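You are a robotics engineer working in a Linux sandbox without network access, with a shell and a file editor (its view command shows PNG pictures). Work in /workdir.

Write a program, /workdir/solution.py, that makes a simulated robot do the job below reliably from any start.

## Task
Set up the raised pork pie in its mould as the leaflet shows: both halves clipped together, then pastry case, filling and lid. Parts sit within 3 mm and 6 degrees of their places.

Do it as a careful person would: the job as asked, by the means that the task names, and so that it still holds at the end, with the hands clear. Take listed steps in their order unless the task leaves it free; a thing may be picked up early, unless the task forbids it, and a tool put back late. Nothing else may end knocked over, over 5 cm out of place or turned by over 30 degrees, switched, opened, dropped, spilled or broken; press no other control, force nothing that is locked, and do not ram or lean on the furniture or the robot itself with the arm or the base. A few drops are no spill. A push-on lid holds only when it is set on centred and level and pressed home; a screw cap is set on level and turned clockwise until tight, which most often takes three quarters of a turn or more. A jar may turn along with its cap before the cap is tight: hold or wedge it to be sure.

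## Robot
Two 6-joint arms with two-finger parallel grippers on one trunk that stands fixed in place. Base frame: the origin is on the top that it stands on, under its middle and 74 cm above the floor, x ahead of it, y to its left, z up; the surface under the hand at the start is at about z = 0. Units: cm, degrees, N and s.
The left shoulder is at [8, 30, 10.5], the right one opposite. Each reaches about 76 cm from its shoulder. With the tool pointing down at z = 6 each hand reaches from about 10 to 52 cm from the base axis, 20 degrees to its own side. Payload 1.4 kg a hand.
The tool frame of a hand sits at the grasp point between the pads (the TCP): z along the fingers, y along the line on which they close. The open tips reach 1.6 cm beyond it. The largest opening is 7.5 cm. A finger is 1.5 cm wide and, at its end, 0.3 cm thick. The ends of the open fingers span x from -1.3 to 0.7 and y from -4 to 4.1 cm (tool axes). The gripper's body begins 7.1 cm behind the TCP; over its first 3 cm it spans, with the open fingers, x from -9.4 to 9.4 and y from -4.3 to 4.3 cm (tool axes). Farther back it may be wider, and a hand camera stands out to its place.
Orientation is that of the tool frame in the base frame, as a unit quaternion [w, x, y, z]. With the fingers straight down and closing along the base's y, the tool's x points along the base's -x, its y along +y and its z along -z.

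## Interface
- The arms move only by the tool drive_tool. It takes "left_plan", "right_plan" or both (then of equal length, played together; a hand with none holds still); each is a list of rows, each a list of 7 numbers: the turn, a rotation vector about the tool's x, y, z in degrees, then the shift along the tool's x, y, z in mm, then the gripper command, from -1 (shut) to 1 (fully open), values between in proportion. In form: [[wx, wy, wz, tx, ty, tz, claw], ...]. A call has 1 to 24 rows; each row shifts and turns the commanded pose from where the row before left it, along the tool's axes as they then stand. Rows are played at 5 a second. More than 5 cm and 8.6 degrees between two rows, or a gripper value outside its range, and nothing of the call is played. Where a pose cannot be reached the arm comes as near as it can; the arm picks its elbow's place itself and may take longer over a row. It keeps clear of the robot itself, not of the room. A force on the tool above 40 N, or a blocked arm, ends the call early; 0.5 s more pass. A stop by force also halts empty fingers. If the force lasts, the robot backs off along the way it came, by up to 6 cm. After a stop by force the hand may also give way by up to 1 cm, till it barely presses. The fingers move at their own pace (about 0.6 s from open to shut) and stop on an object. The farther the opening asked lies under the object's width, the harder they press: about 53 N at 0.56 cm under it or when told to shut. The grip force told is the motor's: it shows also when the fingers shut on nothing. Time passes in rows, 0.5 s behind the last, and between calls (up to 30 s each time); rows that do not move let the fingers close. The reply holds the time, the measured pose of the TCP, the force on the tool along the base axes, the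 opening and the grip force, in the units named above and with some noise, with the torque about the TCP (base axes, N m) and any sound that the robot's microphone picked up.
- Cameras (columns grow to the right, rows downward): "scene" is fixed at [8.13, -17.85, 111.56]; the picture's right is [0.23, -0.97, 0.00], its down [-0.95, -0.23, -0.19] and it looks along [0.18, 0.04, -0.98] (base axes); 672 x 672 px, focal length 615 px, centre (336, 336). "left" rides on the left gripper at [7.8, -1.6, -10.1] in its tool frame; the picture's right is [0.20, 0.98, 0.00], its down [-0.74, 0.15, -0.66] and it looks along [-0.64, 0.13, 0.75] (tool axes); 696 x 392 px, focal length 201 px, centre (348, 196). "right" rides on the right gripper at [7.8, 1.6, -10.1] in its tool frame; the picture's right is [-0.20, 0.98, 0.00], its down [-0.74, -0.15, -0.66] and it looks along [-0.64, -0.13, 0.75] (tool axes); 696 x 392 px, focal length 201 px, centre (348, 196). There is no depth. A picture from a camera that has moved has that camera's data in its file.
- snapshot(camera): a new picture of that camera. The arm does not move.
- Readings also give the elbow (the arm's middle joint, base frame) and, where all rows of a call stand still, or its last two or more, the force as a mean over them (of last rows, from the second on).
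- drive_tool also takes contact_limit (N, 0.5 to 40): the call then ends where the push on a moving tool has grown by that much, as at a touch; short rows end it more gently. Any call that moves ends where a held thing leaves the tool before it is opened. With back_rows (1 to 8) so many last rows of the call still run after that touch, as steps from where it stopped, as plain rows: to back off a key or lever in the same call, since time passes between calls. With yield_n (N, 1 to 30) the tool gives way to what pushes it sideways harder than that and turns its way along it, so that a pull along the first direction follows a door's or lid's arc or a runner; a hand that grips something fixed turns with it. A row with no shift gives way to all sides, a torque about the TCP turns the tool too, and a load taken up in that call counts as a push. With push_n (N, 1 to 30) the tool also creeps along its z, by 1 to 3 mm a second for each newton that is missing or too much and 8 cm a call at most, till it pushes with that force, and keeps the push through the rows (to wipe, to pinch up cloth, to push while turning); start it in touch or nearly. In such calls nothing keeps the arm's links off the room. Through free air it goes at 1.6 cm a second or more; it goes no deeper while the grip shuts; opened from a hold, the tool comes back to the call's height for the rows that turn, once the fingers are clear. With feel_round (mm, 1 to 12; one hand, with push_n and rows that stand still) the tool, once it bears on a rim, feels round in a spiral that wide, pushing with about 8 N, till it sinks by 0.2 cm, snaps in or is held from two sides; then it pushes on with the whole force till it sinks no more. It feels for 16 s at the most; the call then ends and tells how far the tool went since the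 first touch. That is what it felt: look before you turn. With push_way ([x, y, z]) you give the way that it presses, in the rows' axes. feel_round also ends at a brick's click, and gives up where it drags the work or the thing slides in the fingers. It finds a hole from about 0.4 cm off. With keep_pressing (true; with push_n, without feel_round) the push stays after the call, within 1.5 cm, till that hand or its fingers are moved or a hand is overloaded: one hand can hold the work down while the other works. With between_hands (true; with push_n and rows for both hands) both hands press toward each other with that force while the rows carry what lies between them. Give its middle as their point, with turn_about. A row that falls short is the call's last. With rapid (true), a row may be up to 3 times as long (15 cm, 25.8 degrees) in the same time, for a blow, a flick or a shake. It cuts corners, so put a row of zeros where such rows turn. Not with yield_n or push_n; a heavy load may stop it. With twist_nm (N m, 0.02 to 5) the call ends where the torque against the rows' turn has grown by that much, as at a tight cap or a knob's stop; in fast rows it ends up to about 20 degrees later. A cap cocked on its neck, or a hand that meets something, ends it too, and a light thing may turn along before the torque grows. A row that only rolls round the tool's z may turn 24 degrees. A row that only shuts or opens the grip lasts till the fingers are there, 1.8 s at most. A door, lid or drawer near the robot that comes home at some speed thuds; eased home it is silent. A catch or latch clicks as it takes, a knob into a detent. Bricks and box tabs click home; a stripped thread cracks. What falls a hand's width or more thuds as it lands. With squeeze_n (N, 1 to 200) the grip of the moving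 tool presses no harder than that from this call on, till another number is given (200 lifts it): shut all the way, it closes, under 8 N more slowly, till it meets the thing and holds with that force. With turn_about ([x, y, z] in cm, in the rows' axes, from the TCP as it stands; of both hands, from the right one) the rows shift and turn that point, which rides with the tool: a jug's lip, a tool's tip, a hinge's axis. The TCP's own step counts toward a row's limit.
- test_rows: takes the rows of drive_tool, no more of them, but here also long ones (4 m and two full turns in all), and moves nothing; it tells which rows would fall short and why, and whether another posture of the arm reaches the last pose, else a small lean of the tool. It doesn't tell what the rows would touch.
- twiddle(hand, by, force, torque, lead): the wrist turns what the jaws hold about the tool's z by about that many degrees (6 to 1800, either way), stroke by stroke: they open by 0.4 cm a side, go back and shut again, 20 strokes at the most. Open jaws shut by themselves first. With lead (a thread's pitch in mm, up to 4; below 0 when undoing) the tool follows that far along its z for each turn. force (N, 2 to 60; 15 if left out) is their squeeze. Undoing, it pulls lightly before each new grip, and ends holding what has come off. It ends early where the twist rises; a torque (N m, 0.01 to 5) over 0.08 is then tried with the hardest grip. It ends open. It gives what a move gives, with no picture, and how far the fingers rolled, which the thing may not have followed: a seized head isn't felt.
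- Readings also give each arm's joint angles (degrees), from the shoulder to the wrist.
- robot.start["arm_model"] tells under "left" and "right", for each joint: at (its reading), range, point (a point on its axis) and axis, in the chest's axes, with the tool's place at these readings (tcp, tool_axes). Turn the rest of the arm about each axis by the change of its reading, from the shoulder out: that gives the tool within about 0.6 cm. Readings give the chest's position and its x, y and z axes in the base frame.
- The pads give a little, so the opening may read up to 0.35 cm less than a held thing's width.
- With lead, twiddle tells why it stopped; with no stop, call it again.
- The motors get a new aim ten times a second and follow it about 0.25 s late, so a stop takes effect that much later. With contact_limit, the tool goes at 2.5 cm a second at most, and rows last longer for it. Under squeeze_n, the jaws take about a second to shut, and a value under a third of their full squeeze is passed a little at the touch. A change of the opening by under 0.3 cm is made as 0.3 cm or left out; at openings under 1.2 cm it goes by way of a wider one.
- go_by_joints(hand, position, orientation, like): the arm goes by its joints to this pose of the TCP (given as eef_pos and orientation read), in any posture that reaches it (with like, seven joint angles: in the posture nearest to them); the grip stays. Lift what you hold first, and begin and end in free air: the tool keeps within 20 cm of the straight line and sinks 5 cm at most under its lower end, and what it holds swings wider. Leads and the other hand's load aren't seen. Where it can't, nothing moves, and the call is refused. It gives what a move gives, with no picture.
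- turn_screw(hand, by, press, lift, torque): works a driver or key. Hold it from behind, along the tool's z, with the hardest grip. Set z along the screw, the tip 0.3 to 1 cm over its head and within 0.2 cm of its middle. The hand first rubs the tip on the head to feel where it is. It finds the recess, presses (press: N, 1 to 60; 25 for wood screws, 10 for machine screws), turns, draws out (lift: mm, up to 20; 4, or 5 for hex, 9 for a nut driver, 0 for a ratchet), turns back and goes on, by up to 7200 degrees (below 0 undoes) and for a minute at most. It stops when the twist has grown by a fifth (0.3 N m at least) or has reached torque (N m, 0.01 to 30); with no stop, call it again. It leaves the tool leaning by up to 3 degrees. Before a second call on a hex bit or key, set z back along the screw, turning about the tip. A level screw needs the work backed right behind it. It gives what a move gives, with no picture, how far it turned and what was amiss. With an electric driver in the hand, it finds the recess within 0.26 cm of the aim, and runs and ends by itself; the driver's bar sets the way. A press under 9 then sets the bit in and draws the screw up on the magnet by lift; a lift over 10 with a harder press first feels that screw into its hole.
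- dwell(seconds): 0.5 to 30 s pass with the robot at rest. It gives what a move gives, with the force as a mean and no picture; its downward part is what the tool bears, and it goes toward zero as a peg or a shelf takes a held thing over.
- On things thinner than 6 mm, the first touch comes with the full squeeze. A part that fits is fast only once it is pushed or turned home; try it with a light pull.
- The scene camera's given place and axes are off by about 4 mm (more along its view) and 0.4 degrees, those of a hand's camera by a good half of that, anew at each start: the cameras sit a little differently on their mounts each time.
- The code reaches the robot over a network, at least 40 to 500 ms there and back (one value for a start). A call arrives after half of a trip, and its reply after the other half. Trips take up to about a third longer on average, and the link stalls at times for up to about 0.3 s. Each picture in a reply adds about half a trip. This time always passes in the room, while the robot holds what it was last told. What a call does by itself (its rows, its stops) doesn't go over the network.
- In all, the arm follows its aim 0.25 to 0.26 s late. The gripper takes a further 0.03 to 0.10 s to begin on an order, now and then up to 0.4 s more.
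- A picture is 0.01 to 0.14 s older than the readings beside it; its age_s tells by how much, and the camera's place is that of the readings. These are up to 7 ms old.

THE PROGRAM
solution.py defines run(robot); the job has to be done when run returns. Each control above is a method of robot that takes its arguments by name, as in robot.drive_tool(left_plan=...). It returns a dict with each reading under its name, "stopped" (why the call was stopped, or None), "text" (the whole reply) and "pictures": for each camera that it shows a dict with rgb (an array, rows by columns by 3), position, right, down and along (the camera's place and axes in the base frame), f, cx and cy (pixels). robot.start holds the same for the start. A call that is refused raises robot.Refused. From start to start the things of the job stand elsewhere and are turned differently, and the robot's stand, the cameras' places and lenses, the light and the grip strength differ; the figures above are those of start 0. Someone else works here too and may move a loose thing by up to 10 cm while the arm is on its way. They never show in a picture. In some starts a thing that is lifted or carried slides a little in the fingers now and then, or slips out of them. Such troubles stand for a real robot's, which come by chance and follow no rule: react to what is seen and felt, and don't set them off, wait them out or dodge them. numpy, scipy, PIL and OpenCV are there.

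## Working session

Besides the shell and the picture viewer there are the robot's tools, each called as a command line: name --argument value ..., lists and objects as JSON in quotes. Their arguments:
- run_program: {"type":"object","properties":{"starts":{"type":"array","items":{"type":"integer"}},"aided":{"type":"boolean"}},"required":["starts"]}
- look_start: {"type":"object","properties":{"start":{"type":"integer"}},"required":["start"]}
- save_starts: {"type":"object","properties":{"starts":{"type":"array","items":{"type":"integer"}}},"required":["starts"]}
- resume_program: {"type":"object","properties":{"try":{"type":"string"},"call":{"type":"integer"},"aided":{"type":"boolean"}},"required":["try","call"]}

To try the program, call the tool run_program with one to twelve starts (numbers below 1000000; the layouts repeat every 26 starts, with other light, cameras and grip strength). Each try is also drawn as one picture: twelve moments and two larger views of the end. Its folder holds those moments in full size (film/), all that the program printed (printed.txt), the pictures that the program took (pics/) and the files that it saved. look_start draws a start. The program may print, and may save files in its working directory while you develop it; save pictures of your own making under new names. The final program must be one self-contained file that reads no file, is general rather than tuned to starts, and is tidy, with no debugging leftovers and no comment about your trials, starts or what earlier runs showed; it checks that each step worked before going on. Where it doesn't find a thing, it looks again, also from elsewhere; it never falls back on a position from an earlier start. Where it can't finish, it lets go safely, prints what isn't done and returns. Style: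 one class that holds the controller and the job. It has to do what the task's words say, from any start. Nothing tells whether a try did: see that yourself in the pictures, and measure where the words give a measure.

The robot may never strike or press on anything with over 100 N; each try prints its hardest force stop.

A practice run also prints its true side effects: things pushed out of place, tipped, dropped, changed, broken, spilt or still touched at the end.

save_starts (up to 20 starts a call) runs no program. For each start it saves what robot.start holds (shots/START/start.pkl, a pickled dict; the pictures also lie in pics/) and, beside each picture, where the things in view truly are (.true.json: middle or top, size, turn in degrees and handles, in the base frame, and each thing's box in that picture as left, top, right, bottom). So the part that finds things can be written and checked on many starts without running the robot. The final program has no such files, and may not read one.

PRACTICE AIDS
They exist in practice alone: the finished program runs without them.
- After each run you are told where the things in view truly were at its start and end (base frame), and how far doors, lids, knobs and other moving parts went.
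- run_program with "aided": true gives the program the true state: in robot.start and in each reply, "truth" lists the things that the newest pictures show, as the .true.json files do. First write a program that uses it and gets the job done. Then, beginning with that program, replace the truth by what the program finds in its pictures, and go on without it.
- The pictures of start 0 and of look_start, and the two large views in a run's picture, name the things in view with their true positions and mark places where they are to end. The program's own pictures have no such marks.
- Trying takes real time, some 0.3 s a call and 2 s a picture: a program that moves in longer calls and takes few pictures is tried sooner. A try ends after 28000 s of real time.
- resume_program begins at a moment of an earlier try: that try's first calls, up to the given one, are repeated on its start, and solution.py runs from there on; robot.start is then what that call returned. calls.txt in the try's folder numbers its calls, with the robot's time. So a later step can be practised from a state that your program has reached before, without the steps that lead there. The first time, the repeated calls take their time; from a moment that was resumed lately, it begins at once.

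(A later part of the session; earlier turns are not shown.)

```bash
cd /workdir && cat src/c_vision.py
```

```text
# ---------------------------------------------------------------- pictures

def white_balance(rgb):
    """Gains that make the light, nearly colourless parts of a picture grey."""
    pixels = rgb[::4, ::4].reshape(-1, 3).astype(np.float32)
    bright = pixels.max(1)
    pale = pixels[(bright > 70) & (bright < 245) & (pixels.min(1) > 0.65 * bright)]
    gains = np.median(pale.mean(1, keepdims=True) / pale, axis=0) if len(pale) > 50 else np.ones(3)
    return gains.astype(np.float32)


def view_of(picture, gains):
    """A picture with its camera.

    `riders` (in the camera's frame) and `blockers` hide what is behind them; a `mask` does, too.
    """
    pose = frame(picture['position'])
    u, _, w = np.linalg.svd(np.array([picture['right'], picture['down'], picture['along']]).T)
    pose[:3, :3] = u @ w
    image = cv2.GaussianBlur(picture['rgb'].astype(np.float32) * gains, (0, 0), 0.6)
    return Record(pose=pose, focal=picture['f'], image=image, riders=[], blockers=[], mask=None,
                  centre=np.array([picture['cx'], picture['cy']]) - 0.5)


def pixels_of(view, points):
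    """Where points of the camera's frame lie in the picture."""
    return points[..., :2] / np.maximum(points[..., 2:], 0.5) * view.focal + view.centre


def sample(image, pixels):
    pixels = pixels.astype(np.float32)
    return cv2.remap(image, pixels[..., 0], pixels[..., 1], cv2.INTER_LINEAR,
                     borderMode=cv2.BORDER_REPLICATE)


def hidden_by(mesh, pose, points):
    """Which points lie behind the mesh; both are given in the camera's frame."""
    hidden = np.zeros(len(points), bool)
    near = norm(np.cross(unit(points), apply(pose, mesh.middle))) < mesh.radius
    if near.any():
        facing = mesh.normals @ inv(pose)[:3, 3] - mesh.levels > 1e-3
        triangles = apply(pose, mesh.corners)[mesh.faces[facing]]
        shares = np.linalg.inv(triangles.transpose(0, 2, 1)).reshape(-1, 3) @ points[near].T
        shares = shares.reshape(len(triangles), 3, near.sum())
        behind = shares.sum(1) > 1 + 0.12 / norm(points[near])
        hidden[near] = ((shares.min(1) > 0) & behind).any(0)
    return hidden


def in_sight(view, points, blockers):
    """Which points of the room show in the picture."""
    to_camera = inv(view.pose)
    points = apply(to_camera, points)
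    pixels = pixels_of(view, points)
    limits = np.array(view.image.shape[1::-1]) - 4
    shown = (points[:, 2] > 2) & (pixels > 3).all(1) & (pixels < limits).all(1)
    if view.mask is not None:
        shown[shown] = view.mask[tuple(pixels[shown].round().astype(int).T[::-1])] > 0
    for mesh, pose in view.riders + [(mesh, to_camera @ pose) for mesh, pose in blockers]:
        shown[shown] = ~hidden_by(mesh, pose, points[shown])
    return shown


def outline(view, mesh, pose, step=3.0):
    """Points, `step` pixels apart, and directions along the edges that face the camera."""
    eye = apply(inv(pose), view.pose[:3, 3])
    facing = (mesh.normals @ eye > mesh.levels)[mesh.sides]
    drawn = facing[:, 0] != facing[:, 1]
    if not mesh.rim_only:
        drawn |= mesh.sharp & facing.any(1)
    starts, ends = mesh.corners[mesh.edges[drawn]].transpose(1, 0, 2)
    lengths = norm(ends - starts) * view.focal / np.maximum(norm((starts + ends) / 2 - eye), 8)
    along = np.r_[0, np.cumsum(lengths)]
    marks = np.arange(step / 2, along[-1], step)
    edge = np.searchsorted(along, marks) - 1
    points = starts[edge] + ((marks - along[edge]) / lengths[edge])[:, None] * (ends - starts)[edge]
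    directions = unit(ends - starts)[edge]
    outward = mesh.normals[mesh.sides[drawn]].sum(1)[edge]
    directions[(np.cross(points - eye, directions) * outward).sum(1) < 0] *= -1
    unhidden = ~hidden_by(mesh, inv(view.pose) @ pose, apply(inv(view.pose) @ pose, points))
    return points[unhidden], directions[unhidden]


def edge_normals(view, pose, points, directions):
    """The outline's points in the camera's frame, and its outward normals in the picture."""
    pose = inv(view.pose) @ pose
    points = apply(pose, points)
    return points, unit(np.cross(points, directions @ pose[:3, :3].T)[:, :2])


def nearest_edges(view, pixels, normals, reach, cue):
    """How far along each normal the best edge lies, and how clear it is (0 to 1)."""
    steps = np.arange(-2 * reach - 3, 2 * reach + 3.01, 0.5)
    line = pixels[:, None] + steps[:, None] * normals[:, None]
    aside = normals[:, None, ::-1] * (1, -1)
    colours = sum(sample(view.image, line + side * aside) for side in (-1, 0, 1)) / 3
    slope = norm(colours[:, 2:] - colours[:, :-2])
    before, here, after = slope[:, 2:-4], slope[:, 3:-3], slope[:, 4:-2]
    clarity = here / (here + 8) * ((here >= before) & (here > after) & (here > 2.5))
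    if cue:
        clarity = clarity * cue(colours[:, :-8], colours[:, 8:])
    steps = steps[4:-4]
    best = np.arange(len(pixels)), (clarity * np.exp(-0.5 * (steps / reach) ** 2)).argmax(1)
    curve = np.minimum(before[best] - 2 * here[best] + after[best], -1e-3)
    between = np.clip(0.25 * (before[best] - after[best]) / curve, -0.25, 0.25)
    return steps[best[1]] + between, clarity[best]


def body(mesh, pose, doubt, pivot=None, start=None):
    """An unknown pose: `doubt` is its spread along and about the axes of the pivot frame."""
    if pivot is None:
        pivot = frame(apply(pose, mesh.middle))
    return Record(mesh=mesh, guess=pose, pose=pose if start is None else start, pivot=pivot,
                  weight=1 / np.square(doubt), support=0.0, shown=0.0, agreement=np.zeros(0),
                  rates=np.zeros((0, 6)))


def pixel_rates(view, mover, points, normals):
    """How far the points move along the normals for each cm and degree of the mover."""
    to_pivot = inv(mover.pivot) @ view.pose
    rates = np.c_[normals, -(normals * points[:, :2]).sum(1) / points[:, 2]]
    rates = rates * (view.focal / points[:, 2:]) @ to_pivot[:3, :3].T
    return np.c_[rates, np.radians(np.cross(apply(to_pivot, points), rates))]


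def fit(view, bodies, reaches, camera=None):
    """Moves the bodies, and the camera if it is given as one, till outlines and edges agree.

    Each body is left with its `support` by edges and the share of its outline that is `shown`.
    """
    movers = bodies + ([camera] if camera else [])
    weights = np.concatenate([mover.weight for mover in movers])
    for turn, reach in enumerate(reaches):
        if turn % 3 == 0:
            for one in bodies:
                points, directions = outline(view, one.mesh, one.pose)
                others = [(other.mesh, other.pose) for other in bodies if other is not one]
                shown = in_sight(view, apply(one.pose, points), view.blockers + others)
                one.outline = points[shown], directions[shown]
                one.shown, one.support = shown.sum() / max(len(shown), 1), 0.0
        seen, rates, offsets, clarities = [], [], [], []
        for index, one in enumerate(bodies):
            if len(one.outline[0]) < 4:
                continue
            points, normals = edge_normals(view, one.pose, *one.outline)
            offset, clarity = nearest_edges(view, pixels_of(view, points), normals, reach,
                                            one.mesh.cue)
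            rate = np.zeros((len(points), len(weights)))
            rate[:, 6 * index:6 * index + 6] = pixel_rates(view, one, points, normals)
            if camera:
                rate[:, -6:] = -pixel_rates(view, camera, points, normals)
            seen.append(one)
            rates.append(rate)
            offsets.append(offset)
            clarities.append(clarity)
        if not seen:
            return
        rate, offset, clarity = (np.concatenate(rows) for rows in (rates, offsets, clarities))
        strays = [inv(one.pivot) @ one.pose @ inv(one.guess) @ one.pivot for one in movers]
        stray = np.concatenate([np.r_[pose[:3, 3], rotvec(pose)] for pose in strays])
        step = np.zeros(len(weights))
        for scale in (1, 0.6, 0.4):
            trust = clarity / (reach * (1 + ((offset - rate @ step) / (scale * reach)) ** 2)) ** 2
            step = np.linalg.solve((rate.T * trust) @ rate + np.diag(weights),
                                   (rate.T * trust) @ offset - weights * stray)
        for mover, move in zip(movers, step.reshape(-1, 6)):
            mover.pose = mover.pivot @ frame(move[:3], move[3:]) @ inv(mover.pivot) @ mover.pose
        if camera:
            view.pose = camera.pose
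        for one, rate, offset, clarity in zip(seen, rates, offsets, clarities):
            one.agreement = clarity * np.exp(-0.5 * ((offset - rate @ step) / 0.7) ** 2)
            one.support, one.rates = one.agreement.mean(), rate


def tint_share(view, tint, points):
    """How many of the points that show have the colour."""
    points = points[in_sight(view, points, view.blockers)]
    if not len(points):
        return 0.0
    pixels = pixels_of(view, apply(inv(view.pose), points))
    return float(tint(sample(view.image, pixels[None])).mean())


def unexplained(view, known, floors):
    """A mask of the picture without the known things, the floors' borders and other long lines.

    The floors are the board, and after it what lies flat on it.
    """
    mask = np.ones(view.image.shape[:2], np.float32)
    to_camera = inv(view.pose)
    for mesh, pose in view.riders + [(mesh, to_camera @ pose) for mesh, pose in known]:
        corners = apply(pose, mesh.corners)
        if corners[:, 2].min() > 1:
            hull = cv2.convexHull(pixels_of(view, corners).round().astype(np.int32))
            cv2.fillConvexPoly(mask, hull, 0)
    for mesh, pose in floors:
        border = apply(to_camera @ pose, outline(view, mesh, pose, step=1.5)[0])
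        for pixel in pixels_of(view, border[border[:, 2] > 1]).round().astype(int).tolist():
            cv2.circle(mask, pixel, 1, 0, -1)
    length = 17 * view.focal / min(norm((floors[0][1] - view.pose)[:3, 3]), 1.3 * view.pose[2, 3])
    lines = cv2.HoughLinesP(cv2.Canny(np.clip(view.image, 0, 255).astype(np.uint8), 25, 50), 1,
                            math.pi / 720, int(0.5 * length), None, length, 6)
    for x0, y0, x1, y1 in [] if lines is None else lines.reshape(-1, 4).tolist():
        cv2.line(mask, (x0, y0), (x1, y1), 0, 2)
    return cv2.erode(mask, np.ones((3, 3)))


def edge_maps(view, blur):
    """How clear the edges are in each of eight directions."""
    dx, dy = (cv2.Sobel(view.image, cv2.CV_32F, *order) / 8 for order in ((1, 0), (0, 1)))
    slopes = np.array([norm(dx * math.cos(angle) + dy * math.sin(angle))
                       for angle in np.arange(8) * math.pi / 8])
    strongest = slopes.max(0) + 1e-6
    clarity = ramp(slopes / strongest, 0.75, 0.97) * ramp(strongest, 2, 16) ** 0.7 * view.mask
    return np.array([cv2.GaussianBlur(layer, (0, 0), blur) for layer in clarity.astype(np.float32)])


def likely_poses(view, kind, spots, spacing, at_rest, count):
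    """The poses near the spots, standing or lying, that best explain edges and colours."""
    to_camera = inv(view.pose)
    scale = view.focal / norm(np.mean(spots, axis=0) - view.pose[:3, 3])
    edges = edge_maps(view, blur=max(1.0, 0.22 * scale))
    tint = kind.tint(view.image) * view.mask
    limits = np.array(tint.shape[::-1]) - 1

    def lookup(points, offsets):
        pixels = pixels_of(view, points + (offsets @ to_camera[:3, :3].T)[:, None])
        return tuple(np.clip(pixels.round().astype(int), 0, limits).transpose(2, 0, 1)[::-1])

    promise = (cv2.GaussianBlur(edges.sum(0), (0, 0), 2 * scale)
               * cv2.GaussianBlur(tint, (0, 0), 2 * scale))
    promise = promise[lookup(apply(to_camera, [(0, 0, 3)]), spots)][:, 0]
    edges -= 0.7 * edges.mean(0)
    grid = square_grid(spacing / 2, 0.4)
    inner = kind.points[::len(kind.points) // 25]
    found = []
    for spot, rest in itertools.product(spots[np.argsort(-promise)[:4 * count]], kind.rests):
        for yaw in range(0, 360 // len(kind.twins if rest[2, 2] > 0.5 else kind.flips), 10):
            flat = frame(spot, (0, 0, yaw)) @ rest @ frame(-kind.centre)
            poses = [at_rest(kind, flat)]
            if spacing > 2 and not is_flat(poses[0]):
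                poses.append(set_on(kind.mesh, flat, BOARD_TOP))
            for pose in poses:
                rim = outline(view, kind.mesh, pose, 0.6 * scale)
                points, normals = edge_normals(view, pose, *rim)
                layers = np.round(np.arctan2(*normals.T[::-1]) * 8 / math.pi).astype(int) % 8
                scores = edges[(layers, *lookup(points, grid))].sum(1) / max(len(points), 1)
                scores *= 0.1 + tint[lookup(apply(to_camera @ pose, inner), grid)].mean(1)
                found.append((scores.max(), frame(grid[scores.argmax()]) @ pose))
    best = []
    for _, pose in sorted(found, key=lambda entry: -entry[0]):
        if all(gap > 1.5 or angle > 25 for gap, angle in (apart(pose, other) for other in best)):
            best.append(pose)
            if len(best) == count:
                break
    return best


def rated_fit(view, kind, guess, doubt, reach):
    """A guess refined by edges up to `reach` cm off, with a `rating` between 0 and 1."""
    scale = view.focal / norm(guess[:3, 3] - view.pose[:3, 3])
    found = body(kind.mesh, guess, doubt)
    fit(view, [found], np.maximum(1, reach * scale * np.array([1, 0.7, 0.5, 0.3, 0.15, 0])))
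    inner = apply(found.pose, kind.mesh.middle + 0.92 * (kind.points[::7] - kind.mesh.middle))
    found.tinted = min(1, tint_share(view, kind.tint, inner) / kind.tinted)
    found.rating = found.support * min(1, found.shown / 0.6) * found.tinted
    return found


def colours_on(view, pose, points):
    return sample(view.image, pixels_of(view, apply(inv(view.pose) @ pose, points)))


def is_pale_brass(colour):
    return ramp(colour[..., 1] / (colour[..., 0] + 1), 0.55, 0.75) * is_brass(colour)


def clip_looks(view, pose):
    """How well a clip at this pose explains the picture, by its dark slot and its nearer end.

    The cap mirrors the light if it is on top and is of one colour otherwise; the foot is open.
    """
    eye = apply(inv(pose), view.pose[:3, 3])
    side, end = np.sign(eye[0]), np.sign(eye[2] - 2.8)
    stripes = [np.linspace((0.8 * side, y, 2.5), (0.8 * side, y, 4.8), 8) for y in (0, -0.45, 0.45)]
    middle, *flanks = colours_on(view, pose, stripes).mean((1, 2)) + 1
    merit = -0.15 * side * ramp(1 - middle / min(flanks), 0.08, 0.3)
    face = square_grid(1, 0.5) * (0.5, 0.33, 0) + (2.8 + 2.8 * end) * UP
    colours = colours_on(view, pose, [face])[0]
    if abs(pose[2, 2]) > 0.7:
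        corners = colours_on(view, pose, [oblong(-0.65, 0.65, -0.45, 0.45, face[0, 2])])
        capped = ramp(is_pale_brass(colours).mean(), 0.15, 0.6)
        return merit + 0.2 * is_pale_brass(corners).mean() + 0.3 * end * (capped - 0.5)
    capped = ramp(norm(colours.std(0)) / (norm(colours.mean(0)) + 10), 0.17, 0.1)
    telling = (ramp(abs(unit(eye - face.mean(0))[2]), 0.35, 0.6)
               * in_sight(view, apply(pose, face), view.blockers).all())
    return merit + 0.3 * telling * end * (capped - 0.5)
```

```bash
cd /workdir && cat src/d_see.py
```

```text
# ---------------------------------------------------------------- the job

PEGS = [shift(13, -9.5, BOARD_TOP), shift(-13, -9.5, BOARD_TOP)]  # on the board, as the clips stand
PLATE, BOSS, REST = 0.3, 0.4, 0.8  # heights of the base's plate, the boss on it and the lid's rest
LID_REST = shift(20, -0.5, BOARD_TOP + REST)
BOARD_POINTS = np.vstack([surface_points(solid(*pieces), spacing) for spacing, pieces in [
    (0.5, [block(x - 0.4, x + 0.4, -9.8, -9.2, 1.5, 3.5) for x in (-13, 13)]),
    (0.8, [block(17.5, 22.5, -2, 1, 1.5, 2.3)]),
    (0.8, [block(-28, 28, y, y + 0.01, 1.49, 1.5) for y in (-14, 14)]),
    (0.8, [block(x, x + 0.01, -14, 14, 1.49, 1.5) for x in (-28, 28)])]])
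POLE_POINTS, FOOT_POINTS, LINK_POINTS = (
    surface_points(mesh, 2.0) for mesh in (POLE, FOOT, solid(block(-5.5, 5.5, -5.5, 5.5, -5, 30))))
FOODS = (CASE, FILLING, LID)
PLACES = {HALF.name: shift(z=PLATE), CLIP.name: shift(x=6.15, z=PLATE),  # on the base, or opposite
          CASE.name: shift(z=PLATE + BOSS), FILLING.name: shift(z=PLATE + BOSS + 0.6),
          LID.name: shift(z=PLATE + BOSS + 5.6 - LID.mouth)}
BERTHS = (100, 115, 130)  # bearings at which an arm may be parked
RESTING = (0.6, 0.6, 0.03, 0.4, 0.4, 8)  # spreads of a pose: cm along and degrees about x, y, z
CLOSE = (0.3, 0.3, 0.04, 1, 1, 4)
LOOSE = (0.3, 0.3, 0.3, 4, 4, 4)
ASKEW = (1, 1, 1, 12, 12, 12)
FLAT = (0.3, 0.3, 0.01, 0.05, 0.05, 3)
TURNING = (0.3, 0.3, 0.01, 0.05, 0.05, 10)
WIDE = (0.6, 0.6, 0.01, 0.05, 0.05, 5)
SNUG = (0.04, 0.04, 0.01, 0.05, 0.05, 0.5)
FIXED = np.full(6, 1e-3)
SURE, LIKELY = 0.3, 0.37  # ratings from which a thing counts as seen: where expected, and anywhere
EXACT = (1.5, 1, 1)  # edge searches: their reach in pixels, round by round
NEAR = (3, 2, 1.5, 1, 1, 1)
FAR = (8, 6, 4, *NEAR)


class Setback(Exception):
    """A step did not work; the job looks again and goes on from what it finds."""


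class PieMaker:
    """Drives the two arms and does the job."""

    def __init__(self, robot):
        self.robot = robot
        self.gains = {camera: white_balance(picture['rgb'])
                      for camera, picture in robot.start['pictures'].items()}
        self.hands = [self.new_hand(side) for side in ('right', 'left')]
        self.board = None
        self.tried_grips = []  # on the part that is next
        self.mirages = []  # (kind, place) of what a closer look did not bear out
        self.base = Record(kind=BASE, pose=None, placed=False)
        self.parts = [Record(kind=sort, pose=None, placed=False, tries=0, doubts=0, put_in=False,
                             left_at=None, fell=None)
                      for sort in (HALF, HALF, CLIP, CLIP, CASE, FILLING, LID)]

    def new_hand(self, side):
        """An arm's state. True joints = read + offset; read joints settle at aim + sag."""
        start = self.robot.start
        hand = Record(side=side, arm=arm_geometry(start, side), offset=np.zeros(6), sag=np.zeros(6),
                      usual_sag=np.zeros(6), opening=WIDEST, part=None, sunk=False, bumped=False,
                      mounts=[], sightings=[])
        self.take_readings(hand, start)
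        hand.aim, hand.berth = hand.read.copy(), self.beside_foot(hand, BERTHS[1])
        camera = view_of(start['pictures'][side], self.gains[side])
        hand.mount = hand.given_mount = inv(hand.pose) @ camera.pose
        self.calibrate_mount(hand, camera)
        return hand

    def other(self, hand):
        return self.hands[hand is self.hands[0]]

    def take_readings(self, hand, reply):
        pose, orientation = frame(reply[hand.side + '_eef_pos']), reply[hand.side + '_orientation']
        pose[:3, :3] = Rotation.from_quat(np.roll(orientation, -1)).as_matrix()
        hand.read = joints_for(hand.arm, pose)
        hand.pose = tool_at(hand.arm, hand.read + hand.offset)
        hand.width = reply[hand.side + '_gripper_width']
        hand.posture = reply[hand.side + '_joint angles']

    # ------------------------------------------------------------ seeing

    def snapshot(self, camera):
        return view_of(self.robot.snapshot(camera=camera)['pictures'][camera], self.gains[camera])

    def ground(self, points):
        """Height of the table, the board, the lid's rest or the base under each point."""
        heights = BOARD_TOP * (np.abs(apply(inv(self.board), points)[..., :2]) < (28, 14)).all(-1)
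        on_rest = apply(inv(self.board @ LID_REST), points)[..., :2]
        heights += REST * (np.abs(on_rest) < (2.5, 1.5)).all(-1)
        if self.base.pose is not None:
            on_base = apply(inv(self.base.pose), points)[..., :2]
            heights += PLATE * (np.abs(on_base) < (8, 4.5)).all(-1)
            heights += BOSS * (norm(on_base / (4.3, 2.9)) < 1)
        return heights

    def standing(self, leave_out=()):
        """The parts that are known and not in a hand."""
        return [part for part in [self.base] + self.parts if part.pose is not None
                and not any(part is other for other in [*leave_out, *(h.part for h in self.hands)])]

    def robot_covers(self, looking=None):
        """Rough shapes of the arms and the camera's pole, for what they hide."""
        covers = [(POLE, np.eye(4))]
        for hand in self.hands:
            pieces = self.arm_covers(hand, hand.read + hand.offset)
            covers += pieces[:3] if hand is looking else pieces
        return covers

    def arm_covers(self, hand, joints):
        upper, fore, _, tool = links_at(hand.arm, joints)
        foot = frame(hand.arm.foot)
        return ([(FOOT_PLATE, foot), (FOOT, foot), (UPPER_ARM, upper), (FOREARM, fore)]
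                + [(mesh, tool @ at) for mesh, at in self.hand_covers(hand)])

    @staticmethod
    def hand_covers(hand):
        return [(HAND_COVER, np.eye(4))] + [(cover, shift(y=side * (hand.width / 2 - 0.05)))
                                            for side, cover in FINGER_COVERS.items()]

    def focus(self, view, parts):
        """Lets all but these parts count as hiding what is behind them."""
        view.blockers = view.covers + [(part.kind.mesh, part.pose) for part in self.standing(parts)]
        view.mask = None

    def find_board(self, view):
        """The red board's pose from a picture, or None."""
        red = cv2.morphologyEx((is_red(view.image) > 0.9).astype(np.uint8), cv2.MORPH_OPEN,
                               np.ones((7, 7)))
        count, labels, stats, _ = cv2.connectedComponentsWithStats(red)
        if count < 2:
            return None
        areas = stats[1:, cv2.CC_STAT_AREA]
        rows, columns = np.nonzero(np.isin(labels, 1 + np.flatnonzero(areas > 0.06 * areas.max())))
        rays = np.c_[(np.c_[columns, rows] - view.centre) / view.focal, np.ones(len(rows))]
        rays = rays @ view.pose[:3, :3].T
        points = view.pose[:3, 3] + rays * (BOARD_TOP - view.pose[2, 3]) / rays[:, 2:]
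        centre, size, angle = cv2.minAreaRect(points[:, :2].astype(np.float32))
        angle = (angle + 90 * (size[0] < size[1])) % 180 - 180
        guesses = [frame((*centre, 0), (0, 0, angle + turn)) @ shift(x, y) for turn in (0, -4, 4)
                   for x in (0, max(size) / 2 - 28, 28 - max(size) / 2)
                   for y in (0, min(size) / 2 - 14, 14 - min(size) / 2)]
        bodies = [body(BOARD_ROUGH, guess, (3, 3, 1, 0.3, 0.3, 5)) for guess in guesses]
        for one in bodies:
            fit(view, [one], (8, 6, 4, 3, 2, 1.5))
        best = max(bodies, key=lambda one: one.support)
        return levelled(best.pose, 0) if best.support > 0.25 else None

    def register(self, view, unsure):
        """Corrects the camera's pose by the board; gives the board's fit."""
        self.focus(view, [self.base] if self.base.pose is not None else [])
        reaches = np.maximum(2.5, unsure * np.array([16, 12, 9, 6, 4, 3]))
        fit(view, [body(BOARD_ROUGH, self.board, FIXED)], reaches, view.camera)
        board = body(BOARD, self.board, FIXED)
        fit(view, [board], (2, 1.5, 1), view.camera)
        return board

    def pin_down(self, view):
        """The board's long edges leave the camera free along them; the mould pins it down."""
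        marks = [self.base] + [part for part in self.parts if part.placed]
        self.focus(view, marks)
        found, tries = view.pose, []
        for along in np.arange(-3, 3.1, 0.6):
            view.pose = view.camera.pose = frame(along * self.board[:3, 0]) @ found
            bodies = [body(part.kind.mesh, part.pose, SNUG) for part in marks]
            bodies.append(body(BOARD, self.board, FIXED))
            fit(view, bodies, (4, 2.5, 1.5, 1), view.camera)
            merit = sum((one.agreement - 0.25).sum() for one in bodies)
            tries.append((merit - 3 * apart(found, view.pose)[0] ** 2, view.pose))
        view.pose = view.camera.pose = max(tries, key=lambda entry: entry[0])[1]

    def follow(self, view, parts, doubt, searches):
        """Fits parts along with the board and the camera, by the best of some edge searches."""
        self.focus(view, parts)
        start, tries = view.pose, []
        for reaches in searches:
            view.pose = view.camera.pose = start
            bodies = [body(part.kind.mesh, part.pose, doubt) for part in parts]
            bodies.append(body(BOARD, self.board, FIXED))
            fit(view, bodies, reaches, view.camera)
            tries.append((sum(one.support for one in bodies), view.pose, bodies))
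        _, view.pose, bodies = max(tries, key=lambda entry: entry[0])
        view.camera.pose = view.pose
        for part, found in zip(parts, bodies):
            part.support, part.shown = found.support, found.shown
            if found.support > 0.25 and found.shown > 0.12:
                self.relocate(part, found.pose)

    def relocate(self, part, pose):
        """Notes a new pose of a thing. What is on the base goes with it."""
        if part is self.base and part.pose is not None:
            for other in self.standing([part]):
                if other.placed or self.is_down(other):
                    other.pose = pose @ inv(part.pose) @ other.pose
        part.pose = pose

    def scene_view(self, anew=False):
        view = self.snapshot('scene')
        view.blockers = view.covers = self.robot_covers()
        if anew:
            board = self.find_board(view)
            if board is None:
                raise Setback('the board is not in sight')
            self.board = board
        view.camera = body(BOARD, view.pose, (0.7, 0.7, 0.7, 0.5, 0.5, 0.5), view.pose)
        self.register(view, 0.4)
        return view

    def at_rest(self, sort, pose):
        """Where a thing that is let down at this pose comes to rest."""
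        if sort is BASE:
            return levelled(pose, BOARD_TOP)
        for turn in range(5):
            if is_flat(pose):
                pose = laid_flat(pose, apply(pose, sort.centre))
            points = apply(pose, sort.points)
            ground = self.ground(points)
            lifts = ground - points[:, 2]
            pose = shift(z=lifts.max()) @ pose
            if turn == 4 or (is_flat(pose) and np.ptp(ground) == 0):
                break
            centre = apply(pose, sort.centre)
            planes = ConvexHull(np.c_[points[:, :2] - centre[:2], lifts][lifts > lifts.max() - 2],
                                qhull_options='QJ').equations
            planes = planes[planes[:, 2] > 0.8]
            normal = planes[np.argmin(-planes[:, 3] / planes[:, 2]), :3] if len(planes) else UP
            if normal[2] > 0.9999:
                break
            pose = swung(pose, centre, UP, normal)
        return pose @ sort.flips[-1] if pose[2, 2] < -0.5 else pose

    def resting_fit(self, view, sort, guesses, wary=False):
        """The best fit of a resting thing near one of the guesses, also tipped over the edge.

        A wary fit gives nothing for what has been taken for that thing in vain before.
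        """
        def rated(pose, doubt, reach):
            found = rated_fit(view, sort, pose, doubt, reach)
            found.rating *= not (wary and self.is_mirage(sort, found.pose))
            return found

        poses = []
        for guess in guesses:
            centre = apply(guess, sort.centre)
            flat = laid_flat(guess, centre)
            place = apply(inv(self.board), centre)[:2]
            outward = self.board[:3, :2] @ (np.sign(place) * (np.abs(place) > (26.5, 12.5)))
            for start in (flat, guess, frame(outward) @ flat, frame(-outward) @ flat):
                pose = self.at_rest(sort, start)
                if all(np.dot(apart(pose, other), (2, 0.25)) > 1 for other in poses):
                    poses.append(pose)
        fits = sorted((rated(pose, RESTING, 0.7) for pose in poses), key=lambda one: -one.rating)
        poses = [self.at_rest(sort, found.pose) for found in fits[:3]]
        return max((rated(pose, FLAT if is_flat(pose) else CLOSE, 0.35) for pose in poses),
                   key=lambda one: one.rating)

    def search(self, view, part, centre, radius):
        """Looks for a part all round a point; gives its best fit, or None."""
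        spots = apply(self.board, [(3.625 * x, 3.75 * y, 0) for x in range(-14, 15)
                                   for y in range(-8, 5)])
        spots = spots[(spots[:, 0] > 8) & (np.abs(spots - centre)[:, :2] < radius + 2).all(1)]
        spots[:, 2] = self.ground(spots)
        self.focus(view, [part])
        spots = spots[in_sight(view, spots + (0, 0, 3), view.covers)]
        if not len(spots):
            return None
        floors = [(BOARD_ROUGH, self.board)]
        if part is not self.base and self.base.pose is not None:
            floors += [(PLATE_MESH, self.base.pose), (BOSS_MESH, self.base.pose)]
        known = [(mesh, pose) for mesh, pose in view.blockers if mesh is not PLATE_MESH]
        view.mask, best, wary = unexplained(view, known, floors), None, radius > 20
        for spacing in (3.6, 1.2):
            guesses = likely_poses(view, part.kind, spots, spacing, self.at_rest,
                                   8 if radius > 8 else 4)
            if wary:
                guesses = [pose for pose in guesses if not self.is_mirage(part.kind, pose)]
            if not guesses:
                break
            found = self.resting_fit(view, part.kind, guesses, wary)
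            best = found if not best or found.rating > best.rating else best
            if best.rating > 0.55:
                break
            spots = np.vstack([apply(pose, part.kind.centre) + square_grid(1.2, 1.2)
                               for pose in guesses[:3 if radius > 8 else 1]])
            spots[:, 2] = self.ground(spots)
        return best

    def is_mirage(self, sort, pose):
        return any(other is sort and norm(apply(pose, sort.centre) - place) < 3
                   for other, place in self.mirages)

    def first_guess(self, part):
        """Where the board has a place for a part, else None."""
        if part.kind is CLIP:
            return self.board @ PEGS[part is self.parts[3]]
        if part.kind is LID:
            return self.board @ LID_REST
        return self.board @ shift(z=BOARD_TOP) if part.kind is BASE else None

    def take_stock(self, view):
        """Checks everything in a picture, and searches for what is missing."""
        loose = [part for part in [self.base] + self.to_do()[::-1]
                 if not self.is_down(part) and not any(part is hand.part for hand in self.hands)]
        missing = []
        for part in loose:
            guess = part.pose if part.pose is not None else self.first_guess(part)
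            self.focus(view, [part])
            found = guess is not None and rated_fit(view, part.kind, guess, RESTING, 0.4)
            if found and found.rating >= SURE:
                if part.pose is None or apart(part.pose, found.pose)[0] > 0.8:
                    self.relocate(part, found.pose)
            elif part.pose is None or found.shown > 0.7:
                missing.append(part)
                if part is not self.base:
                    part.pose = None
        for part in missing:
            found = self.search(view, part, self.board[:3, 3], 44)
            if found and found.rating >= LIKELY:
                self.relocate(part, found.pose)
        for part in self.unlocked(HALF, CLIP, CASE, LID):
            if part.doubts < 2:
                self.check_stay(view, part)

    def check_stay(self, view, part):
        """Has a placed part looked at again if it shows better somewhere else."""
        self.focus(view, [part])
        here = rated_fit(view, part.kind, part.pose, FLAT, 0.2)
        if here.support > 0.55 or here.shown < 0.18:
            return
        stray = self.search(view, part, part.pose[:3, 3], 14)
        if (stray and stray.rating > max(0.4, 1.2 * here.support)
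                and norm(apply(stray.pose - part.pose, part.kind.centre)) > 1):
            print(f'The {part.kind.name} seems to have left its place.')
            part.placed, part.doubts = False, part.doubts + 1

    def look(self, hand, *stages):
        """Takes a picture from a hand, and updates the hand and what it holds.

        Each stage, given as (parts, doubt, searches), then updates the poses of those parts.
        """
        view = self.snapshot(hand.side)
        view.pose = hand.pose @ hand.mount
        view.covers = self.robot_covers(looking=hand)
        if hand.part is None and hand.width > 5 and len(hand.mounts) < 5:
            self.calibrate_mount(hand, view)
        view.riders = [(mesh, inv(hand.mount) @ at) for mesh, at in self.hand_covers(hand)]
        if hand.part:
            self.check_hold(hand, view)
            view.riders.append((hand.mesh, inv(hand.mount) @ hand.hold))
        moved = np.abs(hand.read - hand.sightings[-1][0]).max() if hand.sightings else math.inf
        unsure = 0.25 + 0.75 * ramp(moved, 3, 40)
        view.camera = body(BOARD, view.pose, unsure * np.array([1, 1, 1, 3.5, 3.5, 3.5]),
                           hand.pose @ shift(z=-13))
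        support = self.register(view, unsure).support
        if unsure > 0.5 and self.is_over_base(hand.pose, 11):
            self.pin_down(view)
        for parts, doubt, searches in stages:
            if parts:
                self.follow(view, parts, doubt, searches)
        self.locate(hand, view.pose @ inv(hand.mount))
        if support > SURE:
            self.learn_errors(hand)
        return view

    @staticmethod
    def learn_errors(hand):
        """Notes how the readings are off in this posture, to foresee that in others."""
        arm = hand.arm
        error = (hand.pose - tool_at(arm, hand.read))[:3, 3]
        hand.sightings.append((hand.read, hand.offset, error))
        arm.stretch = span_at(arm, hand.read + hand.offset) - span_at(arm, hand.read)
        arm.bias = joints_for(arm, hand.pose, arm.stretch) - hand.read

    def is_over_base(self, pose, radius):
        return self.base.pose is not None and norm((pose - self.base.pose)[:2, 3]) < radius

    @staticmethod
    def locate(hand, pose):
        """Notes where the tool truly is."""
        hand.pose, hand.offset = pose, joints_for(hand.arm, pose) - hand.read

    def watch_mould(self, hand, anew=False):
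        """Looks from a hand at the base, and at the halves and the case if they are on it."""
        self.look(hand, ([self.base], WIDE, [NEAR, FAR]) if anew else ([self.base], FLAT, [NEAR]),
                  ([self.base] + self.placed(HALF) + self.placed(CASE), SNUG, [EXACT]))

    def watch_part(self, hand, part):
        before = part.pose
        self.look(hand, self.on_its_own(part))
        if part.support < SURE or apart(before, part.pose)[0] > 1:
            raise Setback(f'the {part.kind.name} is not where it was')

    @staticmethod
    def on_its_own(part):
        """The stage of a look that follows one loose part."""
        return [part], FLAT if is_flat(part.pose) else CLOSE, [NEAR, FAR]

    def calibrate_mount(self, hand, view):
        """Finds where the camera sits on the hand from the outlines of the open fingers."""
        view.pose = hand.mount
        fingers = [body(FINGERS[side], shift(y=side * hand.width / 2), FIXED)
                   for side in (1, -1)]
        view.blockers = [(HAND_COVER, shift(z=1.9))]
        fit(view, fingers, (4, 3, 2, 1.5, 1, 1),
            body(BOARD, hand.given_mount, (0.2, 0.15, 0.4, 0.1, 0.1, 0.1), view.pose, view.pose))
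        if min(finger.support for finger in fingers) > (0.4 if hand.mounts else 0.3):
            hand.mounts.append(view.pose[:3, 3])
            hand.mount = hand.given_mount.copy()
            hand.mount[:3, 3] = np.median(hand.mounts, axis=0)
        view.pose = hand.pose @ hand.mount

    def check_hold(self, hand, view):
        """Measures how the part sits in the fingers, where it may have twisted or slid down."""
        sort, pads = hand.part.kind, hand.pose @ shift(x=-0.5, z=0.8)
        view.blockers = [(part.kind.mesh, part.pose) for part in self.standing()]
        if sort.squeeze < 10:
            ratio = (hand.width + 0.08) / hand.grip.width
            hand.mesh = squashed(sort.mesh, hand.grasp[1, :3], ratio)

        def attempt(origin, drop=0.0, swing=0.0, roll=0.0, twist=(0, 0, 0)):
            slide = frame(-drop * self.way_out(hand.pose)) @ pads @ spin(y=swing) @ inv(pads)
            slide = turned_about(slide, pads[:3, 3], roll * self.way_out(hand.pose))
            held = body(hand.mesh, slide @ origin.guess, sort.play, pads,
                        start=pads @ spin(*twist) @ inv(pads) @ slide @ origin.pose)
            fit(view, [held], (2.5, 1.5, 1, 1))
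            held.slip = origin.slip + abs(drop) + abs(swing) / 4 + abs(roll) / 8
            strain = rotvec(inv(pads) @ held.pose @ inv(held.guess) @ pads) / sort.play[3:]
            telling = 0.15 + ramp(np.abs(held.rates[:, 2]), 1, 6)
            held.merit = (telling @ (held.agreement - 0.2) * (0.93 if held.slip else 1)
                          - 0.8 * held.slip - 0.3 * strain @ strain)
            return held

        def best(origin, changes):
            return max([origin] + [attempt(origin, **change) for change in changes],
                       key=lambda held: held.merit)

        drops = [dict(drop=drop) for drop in (-0.3, 0.25, -0.6, 0.5, 0.75, 1, 1.25, 1.5, 1.8)]
        twists = [dict(twist=way * turn) for turn in np.diag(sort.play[3:]) for way in (1.3, -1.3)]
        if sort in (CASE, FILLING):
            twists += [dict(roll=-5.5), dict(roll=5.5)]
        held = attempt(Record(guess=hand.pose @ hand.grasp, pose=hand.pose @ hand.hold, slip=0))
        held = best(held, twists if hand.sunk else twists + drops)
        if (hand.bumped or held.slip) and not hand.sunk and sort is not FILLING:
            held = best(held, [dict(swing=swing, drop=drop) for swing in (-12, -8, -4, 4, 8, 12)
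                               for drop in (0, -0.3)])
        held = best(held, twists if hand.sunk else twists + drops[:2])
        hand.support = held.support
        if held.support > 0.2:
            hand.hold, hand.grasp = inv(hand.pose) @ held.pose, inv(hand.pose) @ held.guess

    def is_near_place(self, part, limits):
        return (part is not self.base and part.pose is not None and self.base.pose is not None
                and np.less(self.misfit(part), limits).all())

    def is_at_mould(self, part):
        return self.is_near_place(part, (6, 45) if part.kind in FOODS else (3, 25))

    def is_down(self, part):
        """Whether a part has gone into its place, even if it is a little off."""
        return self.is_near_place(part, (0.7, 10))

    def seated_fit(self, view, part):
        """The best fit of a part that is half hidden in its place, or perched above it."""
        sort, place = part.kind, self.place_near(part.kind, part.pose)

        def best(starts, doubt, reach):
            fits = [rated_fit(view, sort, start, doubt, reach) for start in starts]
            return max(fits, key=lambda one: one.support * one.tinted * min(one.shown, 0.35))

        starts = [place @ shift(*by) for by in ((0, 0), (0.3, 0), (-0.3, 0), (0, 0.3), (0, -0.3))]
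        starts += [place @ spin(z=yaw) for yaw in (-7, 7) if sort in (CASE, FILLING)]
        down = best([levelled(part.pose, place[2, 3]), *starts], FLAT, 0.2)
        if sort not in FOODS and down.support < 0.5 and down.shown > 0.25:
            outward = (0, 0.5, 0) if sort is HALF else (0.5, 0, 0)
            starts = [place @ frame(aside + outward, (0, 0, yaw)) for aside in square_grid(1, 0.5)
                      for yaw in (-12, -6, 0, 6, 12)]
            astray = best(starts, FLAT, 0.2)
            down = astray if astray.support > 1.28 * down.support and astray.shown > 0.35 else down
        starts = [shift(z=up) @ down.pose for up in (0.7, 1.5, 2.5)]
        perched = best([part.pose, *starts], LOOSE, 0.4)
        found = perched if perched.support > max(1.3 * down.support, 0.42) else down
        found.rating = (found.support + sort.allowance) * found.tinted ** 2
        if sort is FILLING and found is down:
            for case in self.placed(CASE):
                on_the_rim = tint_share(view, is_meat, apply(case.pose, oval(4.2, 2.8, 5.6)))
                found.rating *= ramp(on_the_rim, 0.45, 0.22)
        return found

    @staticmethod
    def askew_fit(view, sort, pose, height):
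        """A good fit of a thing that is caught on something up to so high over a pose; or None."""
        middle = apply(pose, sort.mesh.middle)
        starts = [frame(aside + up * UP) @ turned_about(pose, middle, turn)
                  for aside in square_grid(1.5, 1.5) for up in np.arange(1, height + 1.1, 1.4)
                  for turn in square_grid(18, 18)]
        for doubt, reach, count in ((ASKEW, 0.9, 16), (ASKEW, 0.7, 5), (LOOSE, 0.4, 1)):
            fits = sorted((rated_fit(view, sort, start, doubt, reach) for start in starts),
                          key=lambda found: -found.rating)
            starts = [found.pose for found in fits[:count]]
        return fits[0] if fits[0].rating > 0.4 else None

    def facing_fit(self, view, part, pose):
        """The best fit of a clip, whose outline is much the same however it is turned."""
        known = self.first_guess(part) if part.left_at is None else part.left_at

        def merit(found):
            gap, angle = apart(known, found.pose)
            return found.support + clip_looks(view, found.pose) + 0.15 * (gap < 1 and angle < 15)

        turns = range(0, 360, 90)
        if abs(pose[2, 2]) > 0.7:
            turns = heading(known) - heading(pose) + np.arange(0, 360, 20)
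        poses = [set_on(CLIP.mesh, pose @ end @ spin(z=turn), lowest(CLIP.mesh, pose))
                 for end in (np.eye(4), shift(z=5.6) @ spin(y=180)) for turn in turns]
        return max((rated_fit(view, CLIP, other, TURNING, 0.3) for other in poses), key=merit)

    def inspect(self, hand, part):
        """Finds a part in a close picture, also if it has been moved or has fallen."""
        sort = part.kind
        at_mould = self.is_at_mould(part) and (part.put_in or sort is not HALF)
        view = self.look(hand, ([self.base] if at_mould else [], FLAT, [NEAR, FAR]))
        self.focus(view, [part])
        found = first = (self.seated_fit(view, part) if at_mould
                         else self.resting_fit(view, sort, [part.pose]))
        searches = [(0.5, lambda: self.search(view, part, part.pose[:3, 3], 3)),
                    (0.4, lambda: rated_fit(view, sort, part.pose, LOOSE, 0.6)),
                    (0.5, lambda: at_mould and sort in FOODS and self.askew_fit(
                        view, sort, self.place_near(sort, part.pose), sort.mouth)),
                    (0.4, lambda: self.search(view, part, part.pose[:3, 3], 12)),
                    (0.4, lambda: not at_mould and self.askew_fit(view, sort, found.pose, 0))]
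        for enough, search in searches:
            other = found.rating < enough and search()
            if other and other.rating > 1.15 * found.rating:
                found = other
        if found.rating < SURE or self.is_taken(part, found.pose):
            self.give_up_on(part, 'is not where it was')
        part.pose = found.pose
        if found is not first or not at_mould:
            if sort is CLIP:
                part.pose = self.facing_fit(view, part, part.pose).pose
            self.follow(view, *self.on_its_own(part))
            self.locate(hand, view.pose @ inv(hand.mount))
        return view

    def is_taken(self, part, pose):
        """Whether what is seen at this pose is the part's twin."""
        return any(norm(apply(pose - twin.pose, part.kind.centre)) < 1
                   for twin in self.standing([part]) if twin.kind is part.kind)

    def give_up_on(self, part, reason, *guesses):
        """Drops what was taken for a part, so that the next search looks elsewhere first."""
        for pose in (part.pose, *guesses):
            self.mirages.append((part.kind, apply(pose, part.kind.centre)))
        part.pose = None
        raise Setback(f'the {part.kind.name} {reason}')
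```

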